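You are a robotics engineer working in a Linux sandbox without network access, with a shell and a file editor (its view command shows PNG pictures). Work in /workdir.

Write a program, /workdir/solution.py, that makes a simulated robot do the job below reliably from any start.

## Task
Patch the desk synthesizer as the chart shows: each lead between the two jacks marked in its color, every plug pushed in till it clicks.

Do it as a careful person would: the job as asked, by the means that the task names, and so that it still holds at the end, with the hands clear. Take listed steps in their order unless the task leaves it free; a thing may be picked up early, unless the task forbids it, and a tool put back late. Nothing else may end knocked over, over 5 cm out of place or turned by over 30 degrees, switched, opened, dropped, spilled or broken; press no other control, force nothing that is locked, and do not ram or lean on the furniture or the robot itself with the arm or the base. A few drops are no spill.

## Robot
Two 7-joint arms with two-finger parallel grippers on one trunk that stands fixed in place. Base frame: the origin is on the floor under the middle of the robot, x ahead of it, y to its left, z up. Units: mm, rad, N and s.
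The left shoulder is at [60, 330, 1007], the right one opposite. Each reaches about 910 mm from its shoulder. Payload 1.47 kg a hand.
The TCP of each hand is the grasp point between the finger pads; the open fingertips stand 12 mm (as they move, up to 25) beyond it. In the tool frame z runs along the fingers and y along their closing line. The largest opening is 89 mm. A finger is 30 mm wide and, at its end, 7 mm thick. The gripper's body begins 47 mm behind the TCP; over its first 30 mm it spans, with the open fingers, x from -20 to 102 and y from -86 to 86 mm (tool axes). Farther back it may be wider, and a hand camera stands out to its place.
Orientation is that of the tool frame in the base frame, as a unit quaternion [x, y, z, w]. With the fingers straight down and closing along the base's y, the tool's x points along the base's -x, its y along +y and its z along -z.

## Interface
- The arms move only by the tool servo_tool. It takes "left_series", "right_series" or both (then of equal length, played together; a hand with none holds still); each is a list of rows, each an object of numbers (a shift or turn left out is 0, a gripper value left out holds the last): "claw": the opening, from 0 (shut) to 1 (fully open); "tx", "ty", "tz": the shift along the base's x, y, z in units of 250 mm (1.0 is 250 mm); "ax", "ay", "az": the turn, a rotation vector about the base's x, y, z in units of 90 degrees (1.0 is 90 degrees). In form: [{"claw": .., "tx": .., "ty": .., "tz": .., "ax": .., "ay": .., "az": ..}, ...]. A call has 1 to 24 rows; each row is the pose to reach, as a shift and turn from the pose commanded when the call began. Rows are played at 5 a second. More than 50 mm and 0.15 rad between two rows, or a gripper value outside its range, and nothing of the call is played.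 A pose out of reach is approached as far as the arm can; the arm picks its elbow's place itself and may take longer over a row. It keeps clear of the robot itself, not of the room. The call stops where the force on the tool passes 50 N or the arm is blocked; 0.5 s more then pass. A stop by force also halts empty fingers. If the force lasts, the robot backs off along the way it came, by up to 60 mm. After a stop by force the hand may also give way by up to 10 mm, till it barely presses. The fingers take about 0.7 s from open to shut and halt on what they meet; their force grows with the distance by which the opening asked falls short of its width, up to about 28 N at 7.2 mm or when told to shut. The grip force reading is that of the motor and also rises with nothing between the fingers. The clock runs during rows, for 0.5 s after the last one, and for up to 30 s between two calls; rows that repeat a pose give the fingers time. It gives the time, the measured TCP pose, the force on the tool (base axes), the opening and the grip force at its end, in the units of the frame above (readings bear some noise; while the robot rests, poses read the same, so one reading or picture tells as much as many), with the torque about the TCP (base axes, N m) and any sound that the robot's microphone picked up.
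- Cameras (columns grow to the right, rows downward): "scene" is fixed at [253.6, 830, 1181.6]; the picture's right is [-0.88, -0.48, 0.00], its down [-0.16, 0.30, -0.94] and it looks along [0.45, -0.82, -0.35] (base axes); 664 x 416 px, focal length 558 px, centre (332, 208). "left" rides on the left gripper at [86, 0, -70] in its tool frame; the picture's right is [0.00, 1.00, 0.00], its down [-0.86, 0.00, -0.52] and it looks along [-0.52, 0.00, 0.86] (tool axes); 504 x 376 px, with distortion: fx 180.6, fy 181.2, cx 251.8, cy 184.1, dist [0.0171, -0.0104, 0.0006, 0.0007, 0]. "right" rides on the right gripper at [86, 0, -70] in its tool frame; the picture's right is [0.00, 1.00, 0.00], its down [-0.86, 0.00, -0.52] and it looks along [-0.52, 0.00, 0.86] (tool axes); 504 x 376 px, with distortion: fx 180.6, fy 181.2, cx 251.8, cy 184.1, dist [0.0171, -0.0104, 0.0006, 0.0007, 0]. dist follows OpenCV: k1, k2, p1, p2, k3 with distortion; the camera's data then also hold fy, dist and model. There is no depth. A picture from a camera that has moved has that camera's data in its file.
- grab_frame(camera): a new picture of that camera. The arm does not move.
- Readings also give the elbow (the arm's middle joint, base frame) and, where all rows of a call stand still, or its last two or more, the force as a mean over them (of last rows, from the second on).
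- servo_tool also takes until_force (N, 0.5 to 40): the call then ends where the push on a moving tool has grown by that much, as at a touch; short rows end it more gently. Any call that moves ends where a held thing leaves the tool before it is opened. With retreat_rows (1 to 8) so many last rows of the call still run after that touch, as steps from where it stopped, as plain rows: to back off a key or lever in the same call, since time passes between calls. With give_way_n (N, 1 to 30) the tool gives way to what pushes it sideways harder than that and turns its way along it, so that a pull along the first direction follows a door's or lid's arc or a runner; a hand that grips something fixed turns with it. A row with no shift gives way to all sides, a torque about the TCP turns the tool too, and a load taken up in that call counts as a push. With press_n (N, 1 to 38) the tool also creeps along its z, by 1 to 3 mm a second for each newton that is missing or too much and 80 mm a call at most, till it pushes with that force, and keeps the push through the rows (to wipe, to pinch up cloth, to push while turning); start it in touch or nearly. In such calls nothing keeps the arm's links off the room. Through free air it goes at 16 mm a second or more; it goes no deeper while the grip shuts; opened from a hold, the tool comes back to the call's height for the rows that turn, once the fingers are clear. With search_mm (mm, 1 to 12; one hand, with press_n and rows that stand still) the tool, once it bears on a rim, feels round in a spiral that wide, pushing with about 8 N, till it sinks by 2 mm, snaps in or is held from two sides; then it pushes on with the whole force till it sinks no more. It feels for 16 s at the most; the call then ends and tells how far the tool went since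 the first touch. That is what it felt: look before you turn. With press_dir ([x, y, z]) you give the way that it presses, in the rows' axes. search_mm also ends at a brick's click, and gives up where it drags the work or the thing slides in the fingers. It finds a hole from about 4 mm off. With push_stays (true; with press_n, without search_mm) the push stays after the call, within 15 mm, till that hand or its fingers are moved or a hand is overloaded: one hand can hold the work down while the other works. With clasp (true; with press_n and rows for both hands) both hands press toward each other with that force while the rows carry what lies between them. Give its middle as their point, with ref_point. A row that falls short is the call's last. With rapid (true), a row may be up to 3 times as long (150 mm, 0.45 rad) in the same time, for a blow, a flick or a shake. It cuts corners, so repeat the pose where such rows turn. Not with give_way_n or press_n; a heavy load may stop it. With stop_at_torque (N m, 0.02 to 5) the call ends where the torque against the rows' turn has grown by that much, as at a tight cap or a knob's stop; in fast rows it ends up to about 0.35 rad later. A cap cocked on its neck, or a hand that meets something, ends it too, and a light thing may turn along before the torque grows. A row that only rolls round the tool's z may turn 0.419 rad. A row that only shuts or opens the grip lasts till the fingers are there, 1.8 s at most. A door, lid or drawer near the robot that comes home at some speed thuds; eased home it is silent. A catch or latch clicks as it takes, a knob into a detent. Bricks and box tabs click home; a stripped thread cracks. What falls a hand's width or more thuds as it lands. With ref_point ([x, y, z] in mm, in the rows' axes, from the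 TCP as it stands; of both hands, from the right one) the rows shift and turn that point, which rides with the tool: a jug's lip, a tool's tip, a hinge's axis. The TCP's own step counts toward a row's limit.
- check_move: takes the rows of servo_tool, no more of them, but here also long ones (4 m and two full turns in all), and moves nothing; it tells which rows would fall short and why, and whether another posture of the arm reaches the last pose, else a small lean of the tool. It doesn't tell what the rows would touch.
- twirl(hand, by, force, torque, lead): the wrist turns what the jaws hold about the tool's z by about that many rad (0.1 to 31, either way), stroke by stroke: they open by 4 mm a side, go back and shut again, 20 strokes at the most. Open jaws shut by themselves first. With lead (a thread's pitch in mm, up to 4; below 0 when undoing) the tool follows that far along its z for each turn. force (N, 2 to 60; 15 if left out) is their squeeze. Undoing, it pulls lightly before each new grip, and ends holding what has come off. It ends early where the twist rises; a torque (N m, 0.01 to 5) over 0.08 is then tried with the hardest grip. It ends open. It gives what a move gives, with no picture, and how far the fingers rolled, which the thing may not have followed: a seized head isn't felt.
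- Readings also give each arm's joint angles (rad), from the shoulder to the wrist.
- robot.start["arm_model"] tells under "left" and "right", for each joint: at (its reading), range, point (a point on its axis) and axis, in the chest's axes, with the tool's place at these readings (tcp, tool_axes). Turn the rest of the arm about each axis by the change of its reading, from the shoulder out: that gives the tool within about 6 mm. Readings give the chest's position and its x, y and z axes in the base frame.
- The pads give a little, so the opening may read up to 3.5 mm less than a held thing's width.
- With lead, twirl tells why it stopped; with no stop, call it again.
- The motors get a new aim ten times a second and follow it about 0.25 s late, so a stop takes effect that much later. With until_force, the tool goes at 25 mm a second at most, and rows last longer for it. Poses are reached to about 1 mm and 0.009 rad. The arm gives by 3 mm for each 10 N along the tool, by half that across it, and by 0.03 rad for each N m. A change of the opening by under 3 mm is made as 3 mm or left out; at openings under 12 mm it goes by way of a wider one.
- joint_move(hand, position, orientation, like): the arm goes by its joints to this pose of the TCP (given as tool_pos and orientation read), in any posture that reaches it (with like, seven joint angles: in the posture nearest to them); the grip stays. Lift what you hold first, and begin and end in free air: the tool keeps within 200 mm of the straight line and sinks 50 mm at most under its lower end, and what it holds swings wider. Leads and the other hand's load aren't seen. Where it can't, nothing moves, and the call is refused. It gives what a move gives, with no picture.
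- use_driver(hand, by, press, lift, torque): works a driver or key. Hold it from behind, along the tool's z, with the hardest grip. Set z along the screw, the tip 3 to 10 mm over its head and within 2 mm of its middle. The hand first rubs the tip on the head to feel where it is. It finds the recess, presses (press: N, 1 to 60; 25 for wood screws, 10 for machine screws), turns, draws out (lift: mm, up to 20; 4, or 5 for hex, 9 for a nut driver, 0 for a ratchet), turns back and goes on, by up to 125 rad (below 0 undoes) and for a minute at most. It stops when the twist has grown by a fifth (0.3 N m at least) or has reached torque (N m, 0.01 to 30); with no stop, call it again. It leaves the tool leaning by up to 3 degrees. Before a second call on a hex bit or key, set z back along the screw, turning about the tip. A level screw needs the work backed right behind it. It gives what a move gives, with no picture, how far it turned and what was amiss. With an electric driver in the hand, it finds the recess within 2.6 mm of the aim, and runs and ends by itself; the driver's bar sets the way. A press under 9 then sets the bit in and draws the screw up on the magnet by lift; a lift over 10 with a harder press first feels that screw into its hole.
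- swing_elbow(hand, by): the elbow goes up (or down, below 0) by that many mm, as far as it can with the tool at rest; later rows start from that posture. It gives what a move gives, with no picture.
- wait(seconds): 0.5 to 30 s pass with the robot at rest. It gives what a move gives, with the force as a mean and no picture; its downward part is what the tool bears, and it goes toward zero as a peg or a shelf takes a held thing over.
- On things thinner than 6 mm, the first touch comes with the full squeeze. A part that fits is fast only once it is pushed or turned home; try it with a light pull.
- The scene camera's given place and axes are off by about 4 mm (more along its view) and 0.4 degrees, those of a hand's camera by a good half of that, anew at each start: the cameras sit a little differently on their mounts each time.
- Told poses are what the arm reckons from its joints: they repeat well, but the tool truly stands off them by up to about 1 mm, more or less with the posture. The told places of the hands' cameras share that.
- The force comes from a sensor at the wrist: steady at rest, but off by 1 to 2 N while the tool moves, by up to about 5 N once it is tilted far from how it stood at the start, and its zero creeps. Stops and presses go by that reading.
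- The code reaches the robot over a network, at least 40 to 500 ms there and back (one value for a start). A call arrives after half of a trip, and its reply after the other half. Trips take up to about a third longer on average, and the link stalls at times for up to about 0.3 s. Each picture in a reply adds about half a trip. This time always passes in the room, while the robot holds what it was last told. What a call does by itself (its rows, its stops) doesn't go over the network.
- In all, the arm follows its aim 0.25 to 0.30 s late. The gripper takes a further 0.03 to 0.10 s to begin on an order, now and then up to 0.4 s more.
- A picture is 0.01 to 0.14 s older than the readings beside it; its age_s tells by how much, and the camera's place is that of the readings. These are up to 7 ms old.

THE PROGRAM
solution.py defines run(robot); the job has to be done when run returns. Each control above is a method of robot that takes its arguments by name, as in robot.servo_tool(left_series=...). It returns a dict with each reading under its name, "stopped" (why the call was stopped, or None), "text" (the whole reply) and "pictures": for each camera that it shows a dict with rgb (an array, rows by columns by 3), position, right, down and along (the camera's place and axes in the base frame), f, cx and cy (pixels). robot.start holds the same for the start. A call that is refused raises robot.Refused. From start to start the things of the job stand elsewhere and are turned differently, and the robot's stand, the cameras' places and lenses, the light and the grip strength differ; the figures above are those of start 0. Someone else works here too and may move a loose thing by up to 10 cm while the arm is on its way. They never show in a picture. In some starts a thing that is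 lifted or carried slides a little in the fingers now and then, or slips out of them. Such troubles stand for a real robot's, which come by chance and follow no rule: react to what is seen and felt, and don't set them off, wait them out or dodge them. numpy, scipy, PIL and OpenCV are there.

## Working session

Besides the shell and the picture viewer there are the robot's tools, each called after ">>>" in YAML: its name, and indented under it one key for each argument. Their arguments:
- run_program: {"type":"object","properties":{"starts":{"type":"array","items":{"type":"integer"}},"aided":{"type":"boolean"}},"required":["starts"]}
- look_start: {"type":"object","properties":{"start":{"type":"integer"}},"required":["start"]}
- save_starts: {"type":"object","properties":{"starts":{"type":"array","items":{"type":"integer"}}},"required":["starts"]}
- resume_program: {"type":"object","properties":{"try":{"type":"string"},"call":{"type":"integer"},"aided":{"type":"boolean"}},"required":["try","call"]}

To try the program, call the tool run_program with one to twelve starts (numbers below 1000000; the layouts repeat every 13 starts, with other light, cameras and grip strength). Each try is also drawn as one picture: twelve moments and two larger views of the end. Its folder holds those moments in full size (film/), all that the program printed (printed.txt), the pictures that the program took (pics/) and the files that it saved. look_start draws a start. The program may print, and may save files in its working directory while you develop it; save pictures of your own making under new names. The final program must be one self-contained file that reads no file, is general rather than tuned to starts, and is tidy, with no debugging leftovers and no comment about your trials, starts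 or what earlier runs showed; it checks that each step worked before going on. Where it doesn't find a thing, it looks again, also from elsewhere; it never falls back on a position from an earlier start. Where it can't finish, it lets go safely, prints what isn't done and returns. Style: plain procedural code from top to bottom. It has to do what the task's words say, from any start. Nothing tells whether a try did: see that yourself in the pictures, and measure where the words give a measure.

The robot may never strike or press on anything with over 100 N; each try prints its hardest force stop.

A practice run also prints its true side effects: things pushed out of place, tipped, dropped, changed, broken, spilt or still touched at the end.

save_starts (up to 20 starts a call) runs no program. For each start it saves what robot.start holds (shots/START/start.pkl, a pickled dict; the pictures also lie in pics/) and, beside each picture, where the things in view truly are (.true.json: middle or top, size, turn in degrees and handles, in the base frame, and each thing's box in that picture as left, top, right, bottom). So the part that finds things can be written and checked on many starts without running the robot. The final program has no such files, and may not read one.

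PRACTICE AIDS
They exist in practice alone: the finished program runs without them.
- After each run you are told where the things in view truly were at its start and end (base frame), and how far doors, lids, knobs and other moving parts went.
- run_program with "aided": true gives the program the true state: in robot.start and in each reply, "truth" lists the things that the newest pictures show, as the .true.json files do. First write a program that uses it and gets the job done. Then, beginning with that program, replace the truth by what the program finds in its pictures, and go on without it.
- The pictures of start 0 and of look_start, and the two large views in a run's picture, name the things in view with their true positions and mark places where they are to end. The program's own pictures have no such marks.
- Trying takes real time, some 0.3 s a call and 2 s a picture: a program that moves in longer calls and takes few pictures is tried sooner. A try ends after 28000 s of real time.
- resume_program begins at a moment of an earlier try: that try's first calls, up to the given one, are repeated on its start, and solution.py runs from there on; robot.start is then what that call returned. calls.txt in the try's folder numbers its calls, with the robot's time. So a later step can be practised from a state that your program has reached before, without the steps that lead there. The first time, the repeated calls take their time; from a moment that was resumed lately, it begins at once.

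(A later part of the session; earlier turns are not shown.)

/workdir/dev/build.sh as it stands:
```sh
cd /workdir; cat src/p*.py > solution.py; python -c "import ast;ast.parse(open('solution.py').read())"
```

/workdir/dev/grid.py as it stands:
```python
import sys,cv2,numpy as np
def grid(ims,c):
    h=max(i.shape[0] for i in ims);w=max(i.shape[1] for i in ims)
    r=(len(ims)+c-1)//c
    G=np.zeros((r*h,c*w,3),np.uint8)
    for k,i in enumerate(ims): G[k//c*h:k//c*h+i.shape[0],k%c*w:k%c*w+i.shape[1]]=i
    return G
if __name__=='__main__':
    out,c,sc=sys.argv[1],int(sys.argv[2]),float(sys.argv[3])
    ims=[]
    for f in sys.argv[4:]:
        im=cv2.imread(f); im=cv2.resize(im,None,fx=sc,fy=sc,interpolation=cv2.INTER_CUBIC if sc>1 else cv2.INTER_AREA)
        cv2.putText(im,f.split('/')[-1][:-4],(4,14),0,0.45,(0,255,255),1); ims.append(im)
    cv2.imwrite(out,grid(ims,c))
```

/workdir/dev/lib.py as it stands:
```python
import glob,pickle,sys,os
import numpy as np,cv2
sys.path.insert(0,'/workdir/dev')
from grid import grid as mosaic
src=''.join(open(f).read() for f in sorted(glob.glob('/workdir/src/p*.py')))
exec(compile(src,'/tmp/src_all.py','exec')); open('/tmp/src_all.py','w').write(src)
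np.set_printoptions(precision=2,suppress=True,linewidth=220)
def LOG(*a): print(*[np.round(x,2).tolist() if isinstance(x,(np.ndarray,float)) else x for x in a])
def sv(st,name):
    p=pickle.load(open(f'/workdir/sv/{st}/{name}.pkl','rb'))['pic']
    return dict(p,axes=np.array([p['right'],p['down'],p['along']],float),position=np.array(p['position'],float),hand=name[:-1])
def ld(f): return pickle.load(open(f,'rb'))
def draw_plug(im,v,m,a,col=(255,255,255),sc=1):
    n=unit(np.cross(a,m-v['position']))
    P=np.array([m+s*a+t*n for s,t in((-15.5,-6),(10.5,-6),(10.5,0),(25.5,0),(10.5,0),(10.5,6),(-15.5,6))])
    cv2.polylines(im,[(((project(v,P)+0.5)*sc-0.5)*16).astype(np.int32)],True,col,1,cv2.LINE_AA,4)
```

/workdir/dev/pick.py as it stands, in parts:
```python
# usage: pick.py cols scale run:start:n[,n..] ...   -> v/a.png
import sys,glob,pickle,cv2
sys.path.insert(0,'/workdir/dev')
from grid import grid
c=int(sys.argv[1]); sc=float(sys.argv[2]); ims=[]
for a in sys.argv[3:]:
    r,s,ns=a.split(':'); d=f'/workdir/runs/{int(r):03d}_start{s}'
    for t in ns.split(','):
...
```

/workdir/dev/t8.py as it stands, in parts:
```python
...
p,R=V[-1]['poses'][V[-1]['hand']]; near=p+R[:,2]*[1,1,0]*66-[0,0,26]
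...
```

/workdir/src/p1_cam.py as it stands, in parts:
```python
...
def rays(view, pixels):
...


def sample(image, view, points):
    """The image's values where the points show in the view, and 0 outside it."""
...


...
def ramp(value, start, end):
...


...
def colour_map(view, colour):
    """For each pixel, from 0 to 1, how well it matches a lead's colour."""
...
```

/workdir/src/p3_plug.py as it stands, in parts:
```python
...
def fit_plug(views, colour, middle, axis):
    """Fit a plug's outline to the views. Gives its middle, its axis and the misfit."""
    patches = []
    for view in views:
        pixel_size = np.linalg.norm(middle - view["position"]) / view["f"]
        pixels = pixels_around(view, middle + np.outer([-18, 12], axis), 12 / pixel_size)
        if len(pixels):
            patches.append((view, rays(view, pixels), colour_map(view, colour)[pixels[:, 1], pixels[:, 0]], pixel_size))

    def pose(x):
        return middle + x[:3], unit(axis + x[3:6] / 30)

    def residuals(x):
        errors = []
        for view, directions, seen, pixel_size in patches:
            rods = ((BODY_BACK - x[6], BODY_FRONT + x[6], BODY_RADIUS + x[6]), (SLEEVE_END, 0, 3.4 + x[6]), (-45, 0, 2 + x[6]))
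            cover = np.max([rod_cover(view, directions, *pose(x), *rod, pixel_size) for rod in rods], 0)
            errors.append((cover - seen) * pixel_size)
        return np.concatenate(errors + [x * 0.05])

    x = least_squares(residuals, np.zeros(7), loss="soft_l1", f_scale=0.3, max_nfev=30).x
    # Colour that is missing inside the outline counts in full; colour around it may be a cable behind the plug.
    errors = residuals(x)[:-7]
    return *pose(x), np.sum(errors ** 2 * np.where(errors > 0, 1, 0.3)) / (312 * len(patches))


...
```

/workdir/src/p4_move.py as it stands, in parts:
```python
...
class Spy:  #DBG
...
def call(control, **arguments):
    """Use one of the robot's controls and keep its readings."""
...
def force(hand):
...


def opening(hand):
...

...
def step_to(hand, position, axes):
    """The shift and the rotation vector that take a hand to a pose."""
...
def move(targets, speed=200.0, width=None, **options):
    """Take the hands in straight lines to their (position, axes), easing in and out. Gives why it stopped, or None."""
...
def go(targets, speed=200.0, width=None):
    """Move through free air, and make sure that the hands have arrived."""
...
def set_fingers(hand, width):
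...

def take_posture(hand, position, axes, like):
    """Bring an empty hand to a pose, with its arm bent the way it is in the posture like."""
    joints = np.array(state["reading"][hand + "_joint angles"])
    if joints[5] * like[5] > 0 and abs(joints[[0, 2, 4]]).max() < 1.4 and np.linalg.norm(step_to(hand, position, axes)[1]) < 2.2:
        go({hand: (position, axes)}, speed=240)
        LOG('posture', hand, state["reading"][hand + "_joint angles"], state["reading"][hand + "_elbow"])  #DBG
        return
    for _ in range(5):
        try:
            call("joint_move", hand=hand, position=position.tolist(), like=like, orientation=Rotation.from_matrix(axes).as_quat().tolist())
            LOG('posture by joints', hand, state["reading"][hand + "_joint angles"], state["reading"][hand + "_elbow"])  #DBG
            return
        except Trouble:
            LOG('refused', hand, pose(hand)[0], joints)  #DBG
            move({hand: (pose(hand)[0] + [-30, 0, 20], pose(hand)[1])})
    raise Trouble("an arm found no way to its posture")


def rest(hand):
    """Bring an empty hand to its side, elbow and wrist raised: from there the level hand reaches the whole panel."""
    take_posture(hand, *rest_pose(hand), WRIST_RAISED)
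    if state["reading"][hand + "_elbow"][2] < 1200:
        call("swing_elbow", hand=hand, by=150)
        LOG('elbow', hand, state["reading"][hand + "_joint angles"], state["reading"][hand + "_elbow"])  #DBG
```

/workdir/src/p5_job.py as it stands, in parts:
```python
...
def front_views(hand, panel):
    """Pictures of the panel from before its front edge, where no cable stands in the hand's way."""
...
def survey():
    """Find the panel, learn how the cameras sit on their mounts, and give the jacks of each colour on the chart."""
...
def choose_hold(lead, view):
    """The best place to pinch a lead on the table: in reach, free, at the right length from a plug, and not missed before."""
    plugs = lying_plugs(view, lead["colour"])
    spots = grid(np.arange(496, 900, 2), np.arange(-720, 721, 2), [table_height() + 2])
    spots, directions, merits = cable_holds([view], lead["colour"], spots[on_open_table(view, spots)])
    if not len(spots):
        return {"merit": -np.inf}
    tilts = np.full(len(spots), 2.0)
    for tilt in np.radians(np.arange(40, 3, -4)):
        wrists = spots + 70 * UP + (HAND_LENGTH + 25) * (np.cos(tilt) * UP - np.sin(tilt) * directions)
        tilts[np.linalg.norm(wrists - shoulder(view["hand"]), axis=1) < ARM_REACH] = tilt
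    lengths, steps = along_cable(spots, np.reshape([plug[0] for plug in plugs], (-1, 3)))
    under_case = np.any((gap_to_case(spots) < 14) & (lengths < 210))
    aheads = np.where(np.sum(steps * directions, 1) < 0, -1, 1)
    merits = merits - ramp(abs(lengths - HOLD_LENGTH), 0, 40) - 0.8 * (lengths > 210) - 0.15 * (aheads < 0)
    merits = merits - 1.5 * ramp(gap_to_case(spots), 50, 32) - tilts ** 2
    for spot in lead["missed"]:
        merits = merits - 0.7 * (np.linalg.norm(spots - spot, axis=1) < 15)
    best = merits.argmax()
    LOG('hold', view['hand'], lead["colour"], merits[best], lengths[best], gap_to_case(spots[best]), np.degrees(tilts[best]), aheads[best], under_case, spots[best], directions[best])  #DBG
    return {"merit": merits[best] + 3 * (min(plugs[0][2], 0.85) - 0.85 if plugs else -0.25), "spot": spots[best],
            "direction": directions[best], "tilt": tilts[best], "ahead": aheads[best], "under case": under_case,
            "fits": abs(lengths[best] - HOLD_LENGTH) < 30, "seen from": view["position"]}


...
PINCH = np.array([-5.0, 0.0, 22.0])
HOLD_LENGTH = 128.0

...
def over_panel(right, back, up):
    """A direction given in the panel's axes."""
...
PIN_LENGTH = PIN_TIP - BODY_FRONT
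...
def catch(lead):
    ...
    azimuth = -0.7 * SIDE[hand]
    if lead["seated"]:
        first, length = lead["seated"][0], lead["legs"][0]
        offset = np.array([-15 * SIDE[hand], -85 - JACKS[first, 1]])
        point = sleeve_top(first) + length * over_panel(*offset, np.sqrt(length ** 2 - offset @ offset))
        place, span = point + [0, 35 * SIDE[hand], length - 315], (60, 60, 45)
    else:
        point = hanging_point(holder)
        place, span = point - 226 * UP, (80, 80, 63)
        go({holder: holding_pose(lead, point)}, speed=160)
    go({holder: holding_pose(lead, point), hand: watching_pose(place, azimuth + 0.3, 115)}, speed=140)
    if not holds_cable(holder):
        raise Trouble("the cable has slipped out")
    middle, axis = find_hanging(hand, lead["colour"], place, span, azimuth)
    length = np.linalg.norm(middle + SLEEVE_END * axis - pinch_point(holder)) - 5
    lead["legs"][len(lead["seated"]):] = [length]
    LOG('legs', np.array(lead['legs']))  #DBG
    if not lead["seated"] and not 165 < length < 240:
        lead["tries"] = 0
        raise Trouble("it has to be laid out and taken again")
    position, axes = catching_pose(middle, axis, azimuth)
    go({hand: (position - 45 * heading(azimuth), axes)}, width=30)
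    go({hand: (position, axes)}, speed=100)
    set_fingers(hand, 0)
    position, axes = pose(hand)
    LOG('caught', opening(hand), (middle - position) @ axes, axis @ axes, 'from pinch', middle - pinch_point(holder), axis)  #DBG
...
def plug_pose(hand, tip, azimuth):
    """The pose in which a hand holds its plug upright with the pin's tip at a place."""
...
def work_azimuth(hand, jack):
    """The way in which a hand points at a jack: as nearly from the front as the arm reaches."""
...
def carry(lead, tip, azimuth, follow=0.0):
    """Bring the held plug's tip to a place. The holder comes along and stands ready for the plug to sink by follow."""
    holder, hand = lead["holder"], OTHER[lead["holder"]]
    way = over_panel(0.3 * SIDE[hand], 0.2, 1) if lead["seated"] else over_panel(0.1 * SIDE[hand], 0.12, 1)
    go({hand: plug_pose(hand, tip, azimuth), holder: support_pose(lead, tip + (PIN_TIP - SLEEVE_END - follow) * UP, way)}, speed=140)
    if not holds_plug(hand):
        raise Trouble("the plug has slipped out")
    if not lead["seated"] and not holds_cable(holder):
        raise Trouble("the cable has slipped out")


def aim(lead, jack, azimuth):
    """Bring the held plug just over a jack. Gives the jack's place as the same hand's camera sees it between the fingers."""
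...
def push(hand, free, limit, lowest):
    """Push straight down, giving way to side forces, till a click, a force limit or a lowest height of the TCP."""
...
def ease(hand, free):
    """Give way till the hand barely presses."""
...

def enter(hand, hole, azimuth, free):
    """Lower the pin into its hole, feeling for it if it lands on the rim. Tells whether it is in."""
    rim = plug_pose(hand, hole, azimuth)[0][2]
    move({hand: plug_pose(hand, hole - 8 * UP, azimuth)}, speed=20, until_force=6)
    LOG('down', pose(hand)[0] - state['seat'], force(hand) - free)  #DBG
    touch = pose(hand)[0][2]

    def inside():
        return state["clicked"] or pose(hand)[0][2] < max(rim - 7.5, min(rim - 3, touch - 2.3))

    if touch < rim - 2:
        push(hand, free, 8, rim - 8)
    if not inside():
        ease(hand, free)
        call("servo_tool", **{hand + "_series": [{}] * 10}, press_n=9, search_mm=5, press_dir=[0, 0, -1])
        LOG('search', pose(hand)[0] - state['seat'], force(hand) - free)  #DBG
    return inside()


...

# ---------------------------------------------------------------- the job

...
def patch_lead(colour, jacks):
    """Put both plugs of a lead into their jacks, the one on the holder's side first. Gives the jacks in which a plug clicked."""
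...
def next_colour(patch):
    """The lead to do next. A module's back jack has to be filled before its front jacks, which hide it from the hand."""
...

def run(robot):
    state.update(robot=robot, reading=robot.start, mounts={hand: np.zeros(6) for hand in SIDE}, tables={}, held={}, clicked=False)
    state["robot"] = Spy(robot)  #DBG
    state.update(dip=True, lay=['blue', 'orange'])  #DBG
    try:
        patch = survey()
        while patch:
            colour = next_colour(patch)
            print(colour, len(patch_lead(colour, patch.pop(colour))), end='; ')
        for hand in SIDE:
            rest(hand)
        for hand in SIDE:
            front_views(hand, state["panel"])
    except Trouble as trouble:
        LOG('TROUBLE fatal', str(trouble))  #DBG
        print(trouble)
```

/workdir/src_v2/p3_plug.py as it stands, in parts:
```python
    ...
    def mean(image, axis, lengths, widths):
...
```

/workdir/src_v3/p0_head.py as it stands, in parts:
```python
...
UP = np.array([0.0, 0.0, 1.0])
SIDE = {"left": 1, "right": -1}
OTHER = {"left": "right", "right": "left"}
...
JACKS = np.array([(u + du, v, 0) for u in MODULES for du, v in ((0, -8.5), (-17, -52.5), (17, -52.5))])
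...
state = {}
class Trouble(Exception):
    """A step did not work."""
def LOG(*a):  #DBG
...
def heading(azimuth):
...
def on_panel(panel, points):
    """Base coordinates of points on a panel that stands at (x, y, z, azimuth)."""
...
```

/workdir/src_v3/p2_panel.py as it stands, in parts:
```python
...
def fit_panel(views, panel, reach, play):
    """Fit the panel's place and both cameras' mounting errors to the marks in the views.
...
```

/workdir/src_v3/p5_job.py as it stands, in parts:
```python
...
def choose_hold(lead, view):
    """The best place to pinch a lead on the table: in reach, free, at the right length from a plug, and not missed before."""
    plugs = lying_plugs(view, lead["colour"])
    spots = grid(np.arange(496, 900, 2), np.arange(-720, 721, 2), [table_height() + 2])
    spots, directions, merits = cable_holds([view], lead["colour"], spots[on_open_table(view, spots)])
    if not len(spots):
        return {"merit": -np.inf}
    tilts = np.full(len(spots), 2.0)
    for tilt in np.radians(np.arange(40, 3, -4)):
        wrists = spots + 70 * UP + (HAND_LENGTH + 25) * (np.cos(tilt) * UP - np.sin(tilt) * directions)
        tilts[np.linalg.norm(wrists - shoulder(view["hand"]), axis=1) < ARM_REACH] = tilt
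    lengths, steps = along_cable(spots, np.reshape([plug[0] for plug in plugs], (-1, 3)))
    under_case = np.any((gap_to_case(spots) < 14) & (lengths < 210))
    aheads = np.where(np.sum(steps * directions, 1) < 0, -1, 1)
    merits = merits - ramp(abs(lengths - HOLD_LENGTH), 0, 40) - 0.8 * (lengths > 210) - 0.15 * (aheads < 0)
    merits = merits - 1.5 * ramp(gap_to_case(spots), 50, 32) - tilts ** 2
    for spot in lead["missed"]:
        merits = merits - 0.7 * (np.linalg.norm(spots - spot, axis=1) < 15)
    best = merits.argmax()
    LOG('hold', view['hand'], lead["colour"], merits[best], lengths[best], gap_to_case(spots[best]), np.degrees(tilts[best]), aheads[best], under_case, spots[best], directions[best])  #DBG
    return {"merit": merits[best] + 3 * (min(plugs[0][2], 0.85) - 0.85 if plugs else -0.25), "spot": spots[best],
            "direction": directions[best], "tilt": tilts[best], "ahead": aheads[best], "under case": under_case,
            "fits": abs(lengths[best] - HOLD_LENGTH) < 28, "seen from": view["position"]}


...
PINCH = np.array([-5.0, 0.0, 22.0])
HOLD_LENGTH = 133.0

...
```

View /workdir/v/a.png

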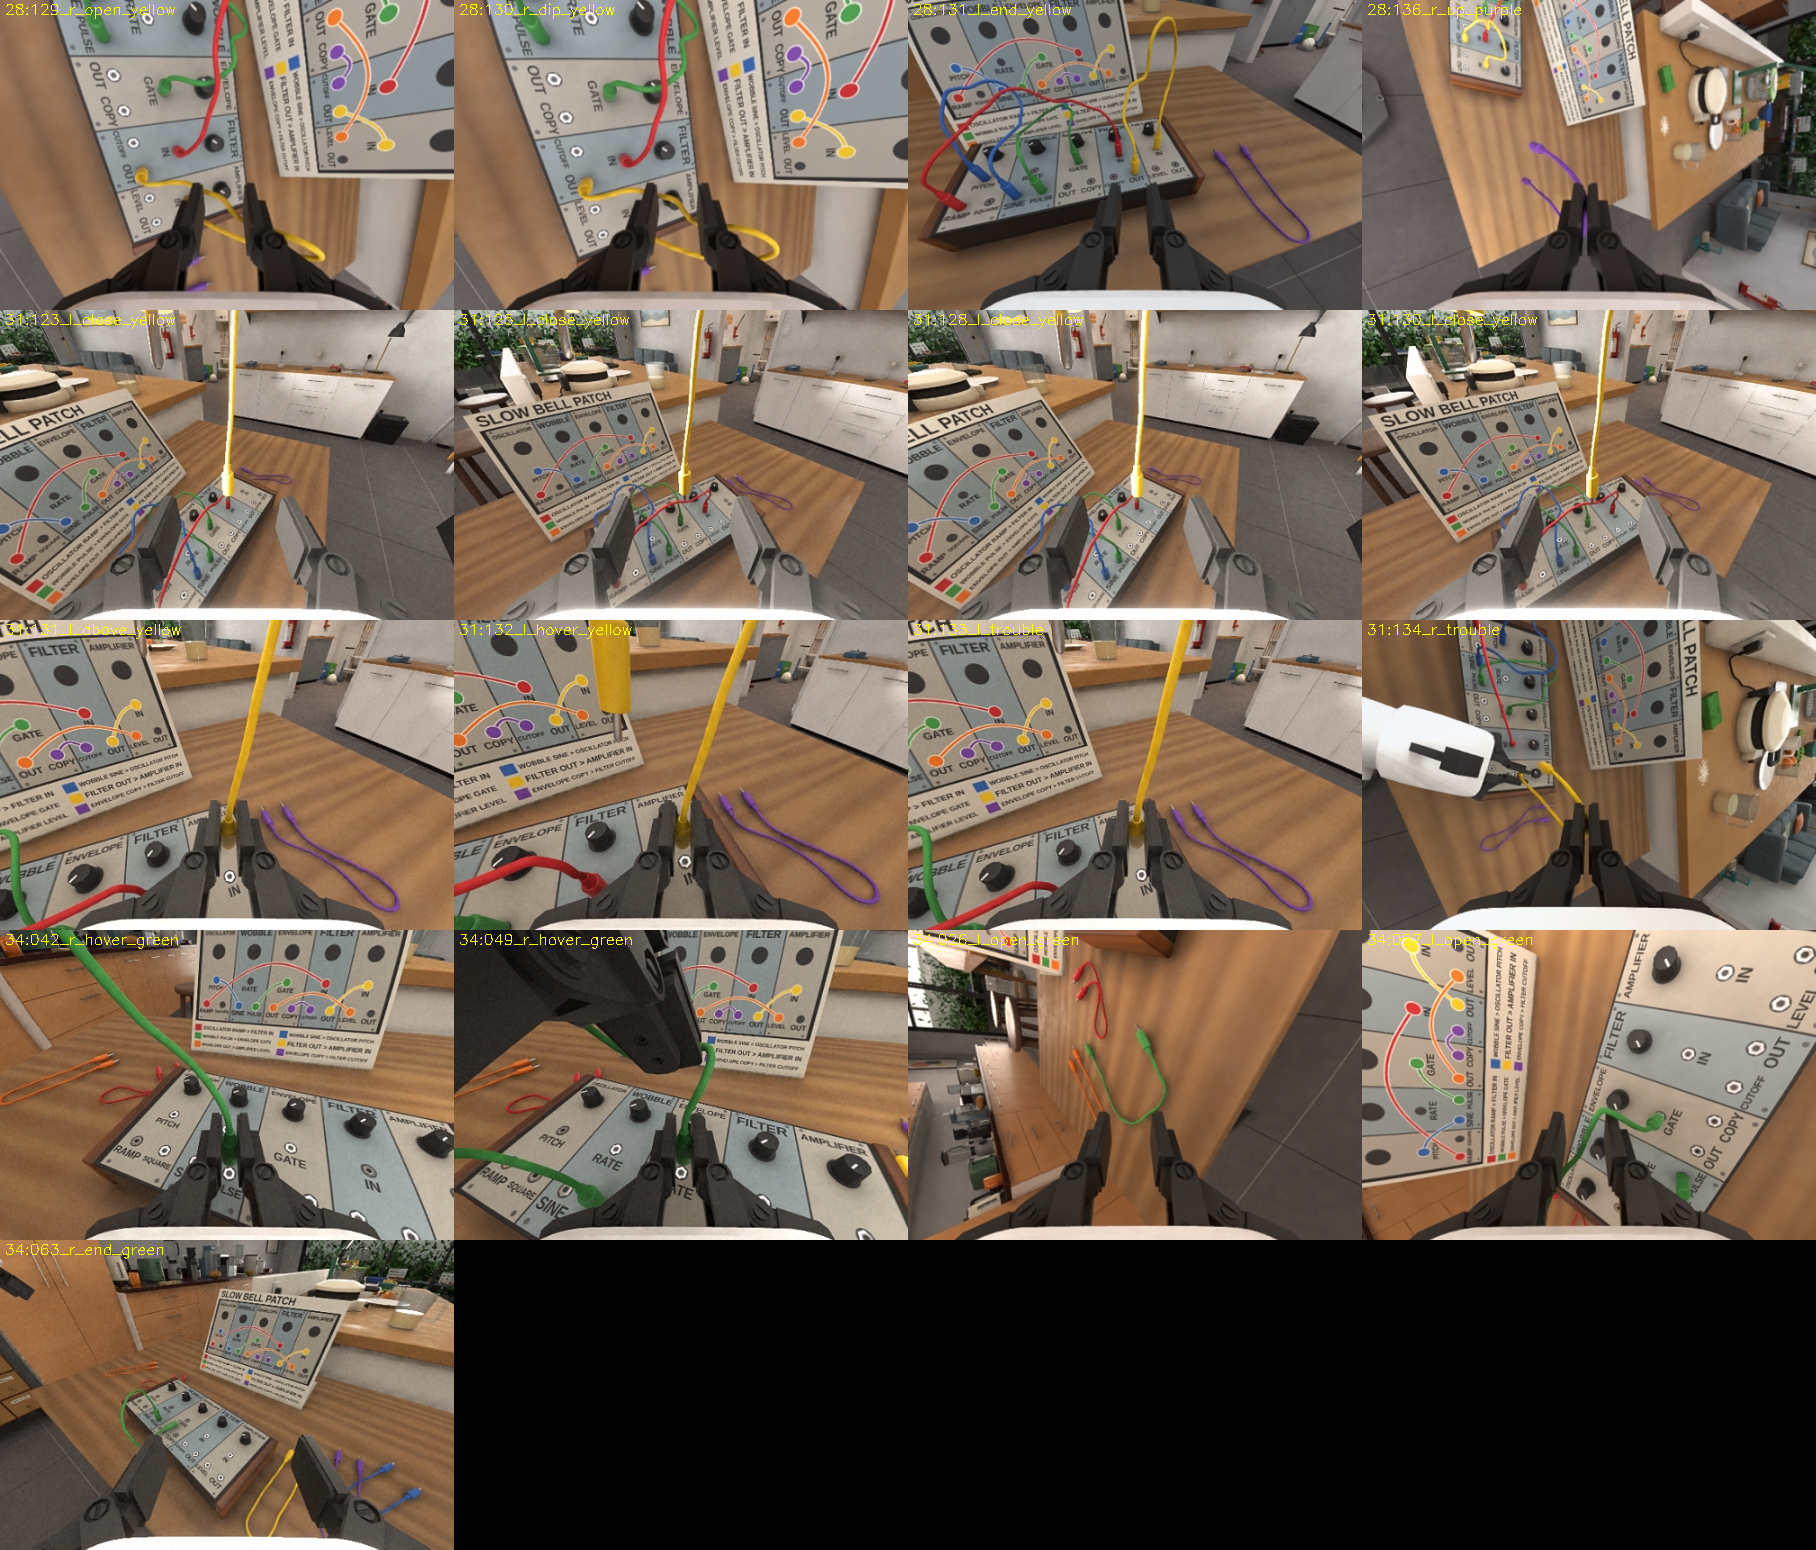

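```bash
cd /workdir && cat > dev/t13.py <<'E'
from lib import *
rows=[]
for f in sorted(glob.glob('/workdir/runs/03[235]_start*/*hover*.pkl')):
    v=ld(f); L=v['st'].get('lead')
    if not L or len(L['legs'])<2: continue
    c={h:p+R@[86,0,-70] for h,(p,R) in v['poses'].items()}
    d=c[L['holder']]-c[v['hand']]
    rows.append((np.linalg.norm(d),f.split('runs/')[1],d.round(),round(L['legs'][1]),L['ahead']))
for r in sorted(rows,key=lambda r:r[0])[:12]: print(*r)
print(np.percentile([r[0] for r in rows],[10,50,90]))
for f in sorted(glob.glob('/workdir/runs/035_start31/*hover_yellow*.pkl')):
    v=ld(f); p,R=v['poses'][v['hand']]
    for t in v['truth']:
        if t['name']=='yellow plug' and np.linalg.norm(np.array(t['centre'])-p)<40: print(f[-22:],(np.array(t['centre'])-p)@R,v['st']['held'][v['hand']],t['tilt'],t['yaw'])
E
cd dev; python3 t13.py; cat t8.py; cd ..; python3 dev/pick.py 3 0.8 35:28:131,132,136
```

```text
30.44524893006447 035_start31/108_r_hover_red.pkl [ -6. -15.  26.] 45 1
41.59013906585199 035_start34/135_r_hover_red.pkl [21.  9. 35.] 79 1
52.090121294114496 035_start31/252_r_hover_orange.pkl [  1. -23.  47.] 68 1
52.15314746344415 033_start20/075_r_hover_red.pkl [19. -5. 48.] 75 1
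52.20501678616939 033_start16/055_l_hover_blue.pkl [-2. 15. 50.] 75 1
52.385889905531386 033_start18/257_r_hover_orange.pkl [ -3. -23.  47.] 67 1
56.04361460653509 035_start29/070_l_hover_blue.pkl [ 3. 13. 54.] 72 1
57.21758750335714 033_start25/076_r_hover_red.pkl [ 4. 14. 55.] 89 1
57.82586900808529 035_start31/070_l_hover_blue.pkl [11. 14. 55.] 72 1
58.297910050747326 033_start25/136_r_hover_orange.pkl [  3. -14.  56.] 81 1
60.16329167992946 032_start11/177_r_hover_orange.pkl [ 10. -15.  57.] 78 1.0
60.464563748387334 035_start28/106_r_hover_red.pkl [14.  4. 59.] 85 1
[58.67 77.54 89.78]
132_l_hover_yellow.pkl [-13.35  -0.3   16.66] (array([-12.4 ,  -0.  ,  12.85]), array([-0.98,  0.  ,  0.21])) 6 -67.0
150_l_hover_yellow.pkl [-12.48   0.87  16.73] (array([-12.59,   0.  ,  12.76]), array([-0.98,  0.  ,  0.21])) 9 -65.0
168_l_hover_yellow.pkl [-12.73  -0.16  19.34] (array([-12.09,  -0.  ,  13.23]), array([-0.98,  0.  ,  0.22])) 6 -65.0
188_l_hover_yellow.pkl [-11.89  -0.19  13.04] (array([-13.42,   0.  ,  12.46]), array([-0.98, -0.  ,  0.22])) 7 128.0
195_l_hover_yellow.pkl [-9.95 -0.2  12.46] (array([-11.32,   0.  ,  12.87]), array([-0.96,  0.  ,  0.28])) 0 68.0
# usage: t8.py run start colour n1 n2 n3 : crops with the fit and the truth
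exec(open('/workdir/dev/lib.py').read())
r,s,c=sys.argv[1:4]; V=[ld(glob.glob(f'/workdir/runs/{int(r):03d}_start{s}/{int(n):03d}_*.pkl')[0]) for n in sys.argv[4:]]
p,R=V[-1]['poses'][V[-1]['hand']]; near=p+R[:,2]*[1,1,0]*66-[0,0,26]
for v in V: print([(t['centre'],t.get('tilt')) for t in v.get('truth') or [] if t['name']==c+' plug'])
pl=hanging_plug(V,c,near,(24,24,15)); ims=[]; ms=[]
for v in V:
    x,y=project(v,near).astype(int); im=cv2.resize(v['rgb'][:,:,::-1],None,fx=3,fy=3,interpolation=cv2.INTER_CUBIC)
    if pl: draw_plug(im,v,pl[0],pl[1],sc=3)
    m=cv2.resize(np.dstack([(colour_map(v,c)*255).astype(np.uint8)]*3),None,fx=3,fy=3)
    sl=np.s_[max(y-70,0)*3:(y+50)*3,(x-60)*3:(x+60)*3]; ims.append(im[sl]); ms.append(m[sl])
cv2.imwrite('/workdir/v/a.png',mosaic(ims+ms,len(V)))
```

View /workdir/v/a.png

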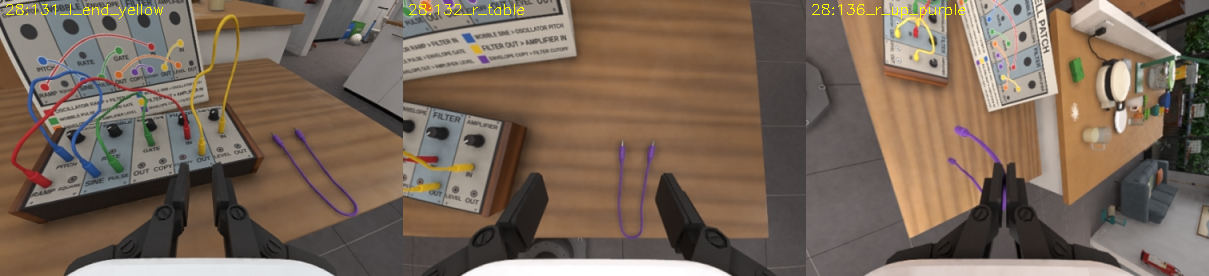

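```bash
cd /workdir && cat > dev/t13.py <<'E'
from lib import *
rows=[]
for f in sorted(glob.glob('/workdir/runs/03[235]_start*/*hover*.pkl')):
    v=ld(f); L=v['st'].get('lead')
    if not L or len(L['legs'])<2: continue
    p,R=v['poses'][v['hand']]; c=p+R@[86,0,-70]
    q,Q=v['poses'][L['holder']]
    d=(c-q)@Q
    rows.append((np.hypot(*d[:2]).round(),f.split('runs/')[1],d.round(),round(L['legs'][1]),L['ahead'],np.degrees(np.arccos(-Q[2,2])).round()))
for r in sorted(rows,key=lambda r:r[0])[:14]: print(*r)
print(np.percentile([r[0] for r in rows],[10,50,90]), sum(r[4]<0 for r in rows), len(rows))
E
cd dev; python3 t13.py; python3 t8.py 35 31 yellow 128 129 130
```

```text
53.0 033_start18/257_r_hover_orange.pkl [ 47.  24. -45.] 67 1 48.0
55.0 035_start31/252_r_hover_orange.pkl [ 48.  28. -48.] 68 1 48.0
57.0 035_start29/120_l_hover_yellow.pkl [ 38. -43. -51.] 50 1 31.0
60.0 033_start16/055_l_hover_blue.pkl [ 54. -27. -38.] 75 1 45.0
60.0 033_start21/100_l_hover_blue.pkl [ 42. -43. -43.] 57 1 31.0
60.0 035_start28/049_r_hover_green.pkl [ 43.  41. -37.] 80 1 36.0
61.0 033_start15/114_l_hover_yellow.pkl [ 40. -46. -33.] 83 1 30.0
61.0 035_start34/157_l_hover_yellow.pkl [ 45. -41. -30.] 81 1 30.0
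62.0 033_start16/035_r_hover_green.pkl [ 36.  51. -39.] 77 1 30.0
62.0 033_start18/035_r_hover_green.pkl [ 47.  41. -46.] 77 1 42.0
62.0 033_start19/096_l_hover_yellow.pkl [ 47. -41. -39.] 71 1 30.0
62.0 035_start28/128_l_hover_yellow.pkl [ 40. -48. -28.] 88 1 30.0
62.0 035_start34/214_r_hover_orange.pkl [ 40.  47. -40.] 81 1 36.0
63.0 033_start15/054_r_hover_green.pkl [ 42.  46. -30.] 91 1 36.0
[62. 68. 82.] 1 93
[([653.0, 13.0, 1137.0], 11), ([661.0, -48.0, 1001.0], 3)]
[([653.0, 13.0, 1137.0], 11), ([661.0, -48.0, 1001.0], 3)]
[([653.0, 13.0, 1137.0], 11), ([661.0, -48.0, 1001.0], 3)]
hanging yellow [659.08, -45.04, 1002.47] [-0.11, 0.1, -0.99] 0.1Traceback (most recent call last):
  File "/workdir/dev/t8.py", line 6, in <module>
    pl=hanging_plug(V,c,near,(24,24,15)); ims=[]; ms=[]
  File "/tmp/src_all.py", line 417, in hanging_plug
    plugs = [plug for plug in plugs if plug[2] < 0.2 and plug[0][2] > state["panel"][2] + 45]
                                                                      ~~~~~^^^^^^^^^
KeyError: 'panel'
```

View /workdir/v/a.png

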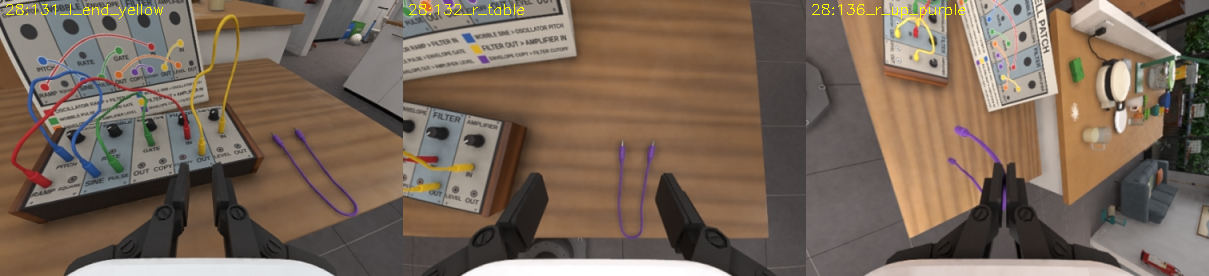

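```bash
cd /workdir/dev && sed -i 's/^p,R=V\[-1\]/state.update(V[-1]["st"]); p,R=V[-1]/' t8.py && cat >> t13.py <<'E'
for r in rows:
    if r[4]<0 or '34/049' in r[1]: print(*r)
v=ld('/workdir/runs/035_start34/049_r_hover_green.pkl'); print(v['poses'])
E
python3 t13.py | tail -9; python3 t8.py 35 31 yellow 128 129 130; grep -E "^ *(263|270|280)\.[0-9] " ../runs/035_start34/log.txt | cut -c1-400
```

```text
63.0 033_start15/054_r_hover_green.pkl [ 42.  46. -30.] 91 1 36.0
[62. 68. 82.] 1 93
75.0 033_start16/146_r_hover_orange.pkl [-47. -58. -20.] 100 -1 30.0
64.0 035_start34/049_r_hover_green.pkl [ 31.  56. -42.] 64 1 30.0
{'left': (array([670.9, -85.7, 920.7]), array([[ 0.04, -0.9 ,  0.43],
       [-0.95, -0.16, -0.26],
       [ 0.3 , -0.4 , -0.87]])), 'right': (array([ 654.3, -104.2,  846.5]), array([[ 0.19,  0.19,  0.96],
       [ 0.04, -0.98,  0.19],
       [ 0.98,  0.01, -0.19]]))}
[([653.0, 13.0, 1137.0], 11), ([661.0, -48.0, 1001.0], 3)]
[([653.0, 13.0, 1137.0], 11), ([661.0, -48.0, 1001.0], 3)]
[([653.0, 13.0, 1137.0], 11), ([661.0, -48.0, 1001.0], 3)]
hanging yellow [659.08, -45.04, 1002.47] [-0.11, 0.1, -0.99] 0.1
 263.4 short [(array([ 3.70268657, -0.84579337,  7.1140349 ]), array([ 0.0034005 , -0.00956329, -0.013152  ])), (array([-0.49294047,  0.60694878, -6.1939608 ]), array([0.00940148, 0.00518678, 0.00066996]))] [[0.635, 0.892, -0.175, 2.136, 0.3, -1.19, 0.094], [0.426, 0.651, 0.222, 1.491, -0.321, 0.497, -0.654]]
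 270.8    ! servo_tool stopped in row 6 (right hand): the force on the tool changed by as much as was asked (hand None
 270.8 down [2.6, -1.35, 15.49] [5.0, -1.4, -0.1]
 280.7    ! servo_tool stopped in row 10 (right hand): it sank and bears again, or is held from two sides; the co None
 280.7 search [1.2, -0.25, 7.09] [6.4, -0.5, -0.2]
```

View /workdir/v/a.png

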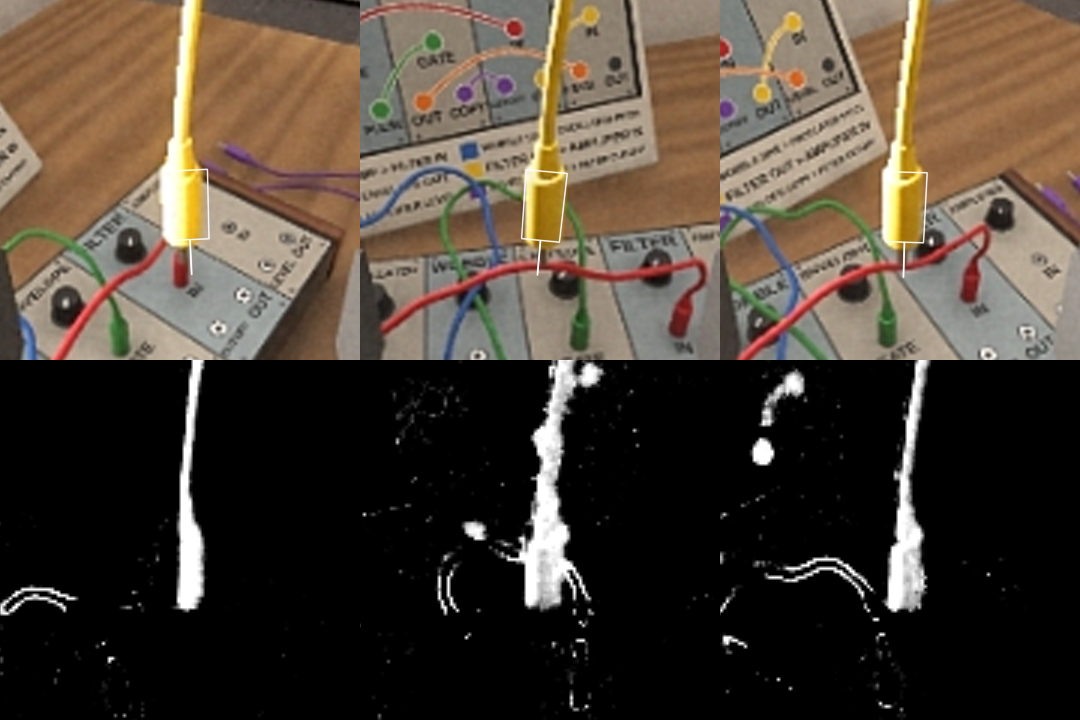

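```bash
cd /workdir && python3 - <<'E'
def sub(f,a,b):
    s=open(f).read(); assert s.count(a)==1,(f,a,s.count(a)); open(f,'w').write(s.replace(a,b))
f='src/p3_plug.py'
sub(f,'''            patches.append((view, rays(view, pixels), colour_map(view, colour)[pixels[:, 1], pixels[:, 0]], pixel_size))
''','''            seen, rgb = colour_map(view, colour)[pixels[:, 1], pixels[:, 0]], view["rgb"][pixels[:, 1], pixels[:, 0]]
            # A pixel that is burnt out to white may show the plug or not.
            trust = 1 - (1 - seen) * ramp(np.median(rgb, 1), 232, 246)
            patches.append((view, rays(view, pixels), seen, trust, pixel_size))
''')
sub(f,'for view, directions, seen, pixel_size in patches:','for view, directions, seen, trust, pixel_size in patches:')
sub(f,'errors.append((cover - seen) * pixel_size)','errors.append((cover - seen) * trust * pixel_size)')

f='src/p4_move.py'
s=open(f).read()
i=s.index('def take_posture'); j=s.index('def rest(hand)')
s=s[:i]+'''def bend_arm(hand, axes, like):
    """Bend an arm anew by its joints. The hand swings wide in this, so it is done high up and to the side."""
    for x, y in ((540, 400), (500, 430), (560, 460), (470, 380), (520, 350)):
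        aloft = np.array([x, y * SIDE[hand], 1100.0])
        move({hand: (aloft, pose(hand)[1])}, speed=240)
        if np.linalg.norm(pose(hand)[0] - aloft) < 60:
            try:
                call("joint_move", hand=hand, position=aloft.tolist(), like=like, orientation=Rotation.from_matrix(axes).as_quat().tolist())
                LOG('bent', hand, state["reading"][hand + "_joint angles"], state["reading"][hand + "_elbow"])  #DBG
                return
            except Trouble:
                LOG('refused', hand, pose(hand)[0], state["reading"][hand + "_joint angles"])  #DBG
                continue
    raise Trouble("an arm found no way to its posture")


def take_posture(hand, position, axes, like):
    """Bring an empty hand to a pose, with its arm bent the way it is in the posture like."""
    joints = np.array(state["reading"][hand + "_joint angles"])
    if joints[5] * like[5] < 0 or abs(joints[[0, 2, 4]]).max() > 1.4 or np.linalg.norm(step_to(hand, position, axes)[1]) > 2.2:
        bend_arm(hand, axes, like)
    go({hand: (position, axes)}, speed=240)
    LOG('posture', hand, state["reading"][hand + "_joint angles"], state["reading"][hand + "_elbow"])  #DBG


'''+s[j:]
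open(f,'w').write(s)

f='src/p5_job.py'
sub(f,'HOLD_LENGTH = 128.0','HOLD_LENGTH = 133.0')
sub(f,'abs(lengths[best] - HOLD_LENGTH) < 30','abs(lengths[best] - HOLD_LENGTH) < 28')
sub(f,'165 < length < 240','165 < length < 234')
sub(f,'place, span = point - 226 * UP, (80, 80, 63)','place, span = point - 223 * UP, (80, 80, 60)')
sub(f,'''    way = over_panel(0.3 * SIDE[hand], 0.2, 1) if lead["seated"] else over_panel(0.1 * SIDE[hand], 0.12, 1)
''','''    way = over_panel(0.1 * SIDE[hand], 0.12, 1)
    if lead["seated"]:
        # However short this end is, the holder stays far enough aside and back to leave room for the other hand's camera.
        way = over_panel(30 * SIDE[hand], 20, np.sqrt(max(lead["legs"][1], 45) ** 2 - 30 ** 2 - 20 ** 2))
''')
s=open(f).read()
i=s.index('def enter('); j=s.index('# ---------------------------------------------------------------- the job')
s=s[:i]+'''def enter(hand, hole, azimuth):
    """Lower the pin into its hole, feeling for it if it lands on the rim. Gives whether it is in, and the force on the free hand."""
    for _ in range(2):
        move({hand: plug_pose(hand, hole + 3 * UP, azimuth)})
    call("wait", seconds=0.5)
    free, rim = force(hand), plug_pose(hand, hole, azimuth)[0][2]
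    move({hand: plug_pose(hand, hole - 8 * UP, azimuth)}, speed=20, until_force=6)
    LOG('down', pose(hand)[0] - state['seat'], force(hand) - free)  #DBG
    touch = pose(hand)[0][2]

    def inside():
        return state["clicked"] or pose(hand)[0][2] < max(rim - 7.5, min(rim - 3, touch - 2.3))

    if touch < rim - 2:
        push(hand, free, 8, rim - 8)
    if not inside():
        ease(hand, free)
        call("servo_tool", **{hand + "_series": [{}] * 10}, press_n=9, search_mm=5, press_dir=[0, 0, -1])
        LOG('search', pose(hand)[0] - state['seat'], force(hand) - free)  #DBG
    return inside(), free


def press_home(hand, free, seat, axes):
    """Push an entered plug on till it clicks. seat is the TCP's height with the plug home."""
    push(hand, free, 25, seat - 4)
    ease(hand, free)
    for _ in range(3):
        if not state["clicked"]:
            # Shut on the sleeve, the fingers bear on the body's shoulder and cannot slide along the plug.
            set_fingers(hand, 20)
            move({hand: (np.append(pose(hand)[0][:2], seat + 28), axes)}, speed=80)
            set_fingers(hand, 0)
            LOG('shoulder', opening(hand))  #DBG
            push(hand, free, 40, seat + 10)
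            ease(hand, free)


def insert(lead, jack):
    """Push the held plug into a jack till it clicks, and draw the hand back."""
    hand = OTHER[lead["holder"]]
    azimuth = work_azimuth(hand, jack)
    hole = aim(lead, jack, azimuth)
    seat, axes = plug_pose(hand, hole - PIN_LENGTH * UP, azimuth)
    state["clicked"] = False
    state['seat'] = seat  #DBG
    # The fingers centre the plug between them, so only its place along them is in doubt.
    for ahead in (0, -6, 6):
        entered, free = enter(hand, hole + ahead * heading(azimuth), azimuth)
        if entered:
            break
        move({hand: (pose(hand)[0] + 10 * UP, axes)})
    else:
        carry(lead, hole + 50 * UP, azimuth)
        raise Trouble("the pin did not find its hole")
    lead["seated"].append(jack)
    press_home(hand, free, seat[2], axes)
    if state["clicked"]:
        lead["clicked"].append(jack)
    set_fingers(hand, 20)
    position = pose(hand)[0]
    go({hand: (position - 45 * heading(azimuth) + 8 * UP, axes)}, speed=100)
    go({hand: (position - 110 * heading(azimuth) + 70 * UP, axes)})


'''+s[j:]
s=s.replace("state.update(dip=True, lay=['blue', 'orange'])","state.update(dip=False, lay=[])")
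open(f,'w').write(s)
E
cd dev; python3 t8.py 35 31 yellow 128 129 130; cat mis.py
```

```text
[([653.0, 13.0, 1137.0], 11), ([661.0, -48.0, 1001.0], 3)]
[([653.0, 13.0, 1137.0], 11), ([661.0, -48.0, 1001.0], 3)]
[([653.0, 13.0, 1137.0], 11), ([661.0, -48.0, 1001.0], 3)]
hanging yellow [661.21, -46.09, 1001.39] [-0.08, 0.06, -0.99] 0.04
import sys,glob,re,numpy as np,collections
R=collections.defaultdict(list)
for d in sorted(glob.glob('/workdir/runs/'+sys.argv[1]+'*')):
    kind=None
    for l in open(d+'/log.txt'):
        w=l.split()
        if len(w)<2: continue
        if w[1]=='look' and len(w)>4: kind=w[4].split('_')[0]
        if w[1]=='hanging':
            n=[float(x) for x in re.findall(r'-?\d+\.?\d*',l[7:])]
            R[kind,w[2]].append(min(n[6::7]) if n else 9)
for k in sorted(R): print(k,np.sort(R[k]).tolist())
```

```bash
cd /workdir && cat > dev/t14.py <<'E'
from lib import *
PATCH={'red':(1,9),'orange':(7,13),'yellow':(11,12),'green':(5,6),'blue':(0,4),'purple':(8,10)}
for d in sorted(glob.glob('/workdir/runs/'+sys.argv[1]+'_start*')):
    fs=sorted(glob.glob(d+'/*.pkl'))[-6:]
    if not all('front' in f for f in fs): continue
    V=[ld(f) for f in fs]; state.update(V[-1]['st']); out=[]; wrong=0
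    for c,js in PATCH.items():
        maps=[colour_map(v,c) for v in V]
        for j in range(15):
            body=on_panel(state['panel'],JACKS[j]+np.outer([6,11,16,21],UP))
            s=np.sort([sample(m,v,body).mean() for m,v in zip(maps,V)])
            if j in js: out.append('%s%d %.2f'%(c[0],j,s[-3]))
            else: wrong=max(wrong,s[-3])
    print(d[-11:],' '.join(out),'| wrong %.2f'%wrong)
E
cd dev; python3 t14.py 035; python3 t14.py 033
```

```text
035_start28 r1 1.00 r9 1.00 o7 1.00 o13 1.00 y11 1.00 y12 0.95 g5 1.00 g6 1.00 b0 1.00 b4 1.00 p8 1.00 p10 1.00 | wrong 0.26
035_start29 r1 1.00 r9 1.00 o7 1.00 o13 1.00 y11 1.00 y12 0.74 g5 1.00 g6 1.00 b0 1.00 b4 1.00 p8 1.00 p10 1.00 | wrong 0.28
035_start31 r1 1.00 r9 1.00 o7 1.00 o13 1.00 y11 0.96 y12 0.77 g5 1.00 g6 1.00 b0 1.00 b4 1.00 p8 1.00 p10 1.00 | wrong 0.53
035_start34 r1 1.00 r9 1.00 o7 1.00 o13 1.00 y11 0.72 y12 0.58 g5 1.00 g6 0.00 b0 1.00 b4 1.00 p8 1.00 p10 1.00 | wrong 0.92
033_start14 r1 1.00 r9 1.00 o7 1.00 o13 1.00 y11 1.00 y12 1.00 g5 1.00 g6 1.00 b0 1.00 b4 1.00 p8 1.00 p10 1.00 | wrong 0.00
033_start15 r1 0.00 r9 0.00 o7 0.00 o13 0.00 y11 0.00 y12 0.00 g5 0.00 g6 0.00 b0 0.00 b4 0.00 p8 0.00 p10 0.00 | wrong 0.00
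033_start16 r1 1.00 r9 0.76 o7 0.69 o13 0.00 y11 0.35 y12 0.42 g5 0.05 g6 0.30 b0 1.00 b4 0.80 p8 0.75 p10 0.50 | wrong 0.19
033_start18 r1 0.00 r9 0.00 o7 1.00 o13 0.00 y11 0.99 y12 1.00 g5 1.00 g6 1.00 b0 1.00 b4 1.00 p8 1.00 p10 1.00 | wrong 0.24
033_start19 r1 1.00 r9 1.00 o7 1.00 o13 1.00 y11 0.80 y12 0.55 g5 1.00 g6 1.00 b0 1.00 b4 1.00 p8 1.00 p10 1.00 | wrong 0.65
033_start20 r1 1.00 r9 1.00 o7 1.00 o13 1.00 y11 0.99 y12 0.79 g5 1.00 g6 1.00 b0 1.00 b4 1.00 p8 1.00 p10 1.00 | wrong 0.66
033_start25 r1 1.00 r9 1.00 o7 1.00 o13 1.00 y11 1.00 y12 0.78 g5 1.00 g6 1.00 b0 1.00 b4 1.00 p8 1.00 p10 1.00 | wrong 0.45
```

```bash
cd /workdir && python3 - <<'E'
f='src/p5_job.py'
s=open(f).read()
i=s.index('def run(robot)')
s=s[:i]+'''def plugs_seen(patch):
    """The jacks in which, seen from both sides, a plug of the chart's colour stands."""
    for hand in SIDE:
        rest(hand)
    views = [view for hand in SIDE for view in front_views(hand, state["panel"])]
    panel = fit_panel(views, state["panel"], 12, 0.2)[0]
    seen = set()
    for colour, jacks in patch.items():
        maps = [colour_map(view, colour) for view in views]
        for jack in jacks:
            body = on_panel(panel, JACKS[jack] + np.outer([6, 11, 16, 21], UP))
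            if sum(sample(image, view, body).mean() > 0.5 for image, view in zip(maps, views)) >= 2:
                seen.add(jack)
    return seen


def run(robot):
    state.update(robot=robot, reading=robot.start, mounts={hand: np.zeros(6) for hand in SIDE}, tables={}, held={}, clicked=False)
    state["robot"] = Spy(robot)  #DBG
    state.update(dip=False, lay=[])  #DBG
    patch, done = {}, set()
    try:
        patch = survey()
        waiting = dict(patch)
        while waiting:
            colour = next_colour(waiting)
            done.update(patch_lead(colour, waiting.pop(colour)))
        done &= plugs_seen(patch)
    except Trouble as trouble:
        LOG('TROUBLE fatal', str(trouble))  #DBG
        print(f"Stopped: {trouble}.")
        call("servo_tool", left_series=[{"claw": 0.5}], right_series=[{"claw": 0.5}])
    missing = [f"{colour} lead ({len(done & set(jacks))} of 2 plugs in)" for colour, jacks in patch.items() if not done >= set(jacks)]
    if missing or not patch:
        print("Not done:", ", ".join(missing) or "all leads")
    else:
        print("All leads are patched as the chart shows.")
'''
open(f,'w').write(s)
E
sh dev/build.sh; cat > dev/sum.py <<'E'
import sys,glob,re
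for d in sorted(glob.glob('/workdir/runs/'+sys.argv[1]+'_start*'),key=lambda d:int(d.split('start')[1])):
    L=open(d+'/log.txt').read().split('\n'); n=int(d.split('start')[1])
    P=[re.search(r'panel \[([^]]*)\] ([-0-9.]+)',l).groups() for l in L if re.search(r'^ *[0-9.]+ panel \[',l)]
    f=lambda p:[float(x) for x in p[0].split(',')][:2]+[float(p[1])]
    a=f(P[4]); b=f(P[-1])
    legs=[re.findall(r'(\d+)\.',l.split('legs')[1]) for l in L if ' legs [' in l and ',' in l]
    print(n,'L%d'%(n%13),'moved',[round(y-x,1) for x,y in zip(a,b)],'legs',' '.join('/'.join(x) for x in legs),'| search',sum(' search ' in l for l in L),'shoulder',sum(' shoulder ' in l for l in L),'bent',sum(' bent ' in l for l in L))
    for l in L:
        if re.search('TROUBLE|short|pop|thud|HOOK|refused|blocked|  opening',l): print('    ',re.sub(r'(\.\d)\d+',r'\1',l.replace('array',''))[:150])
E
```

```text
(no output)
```

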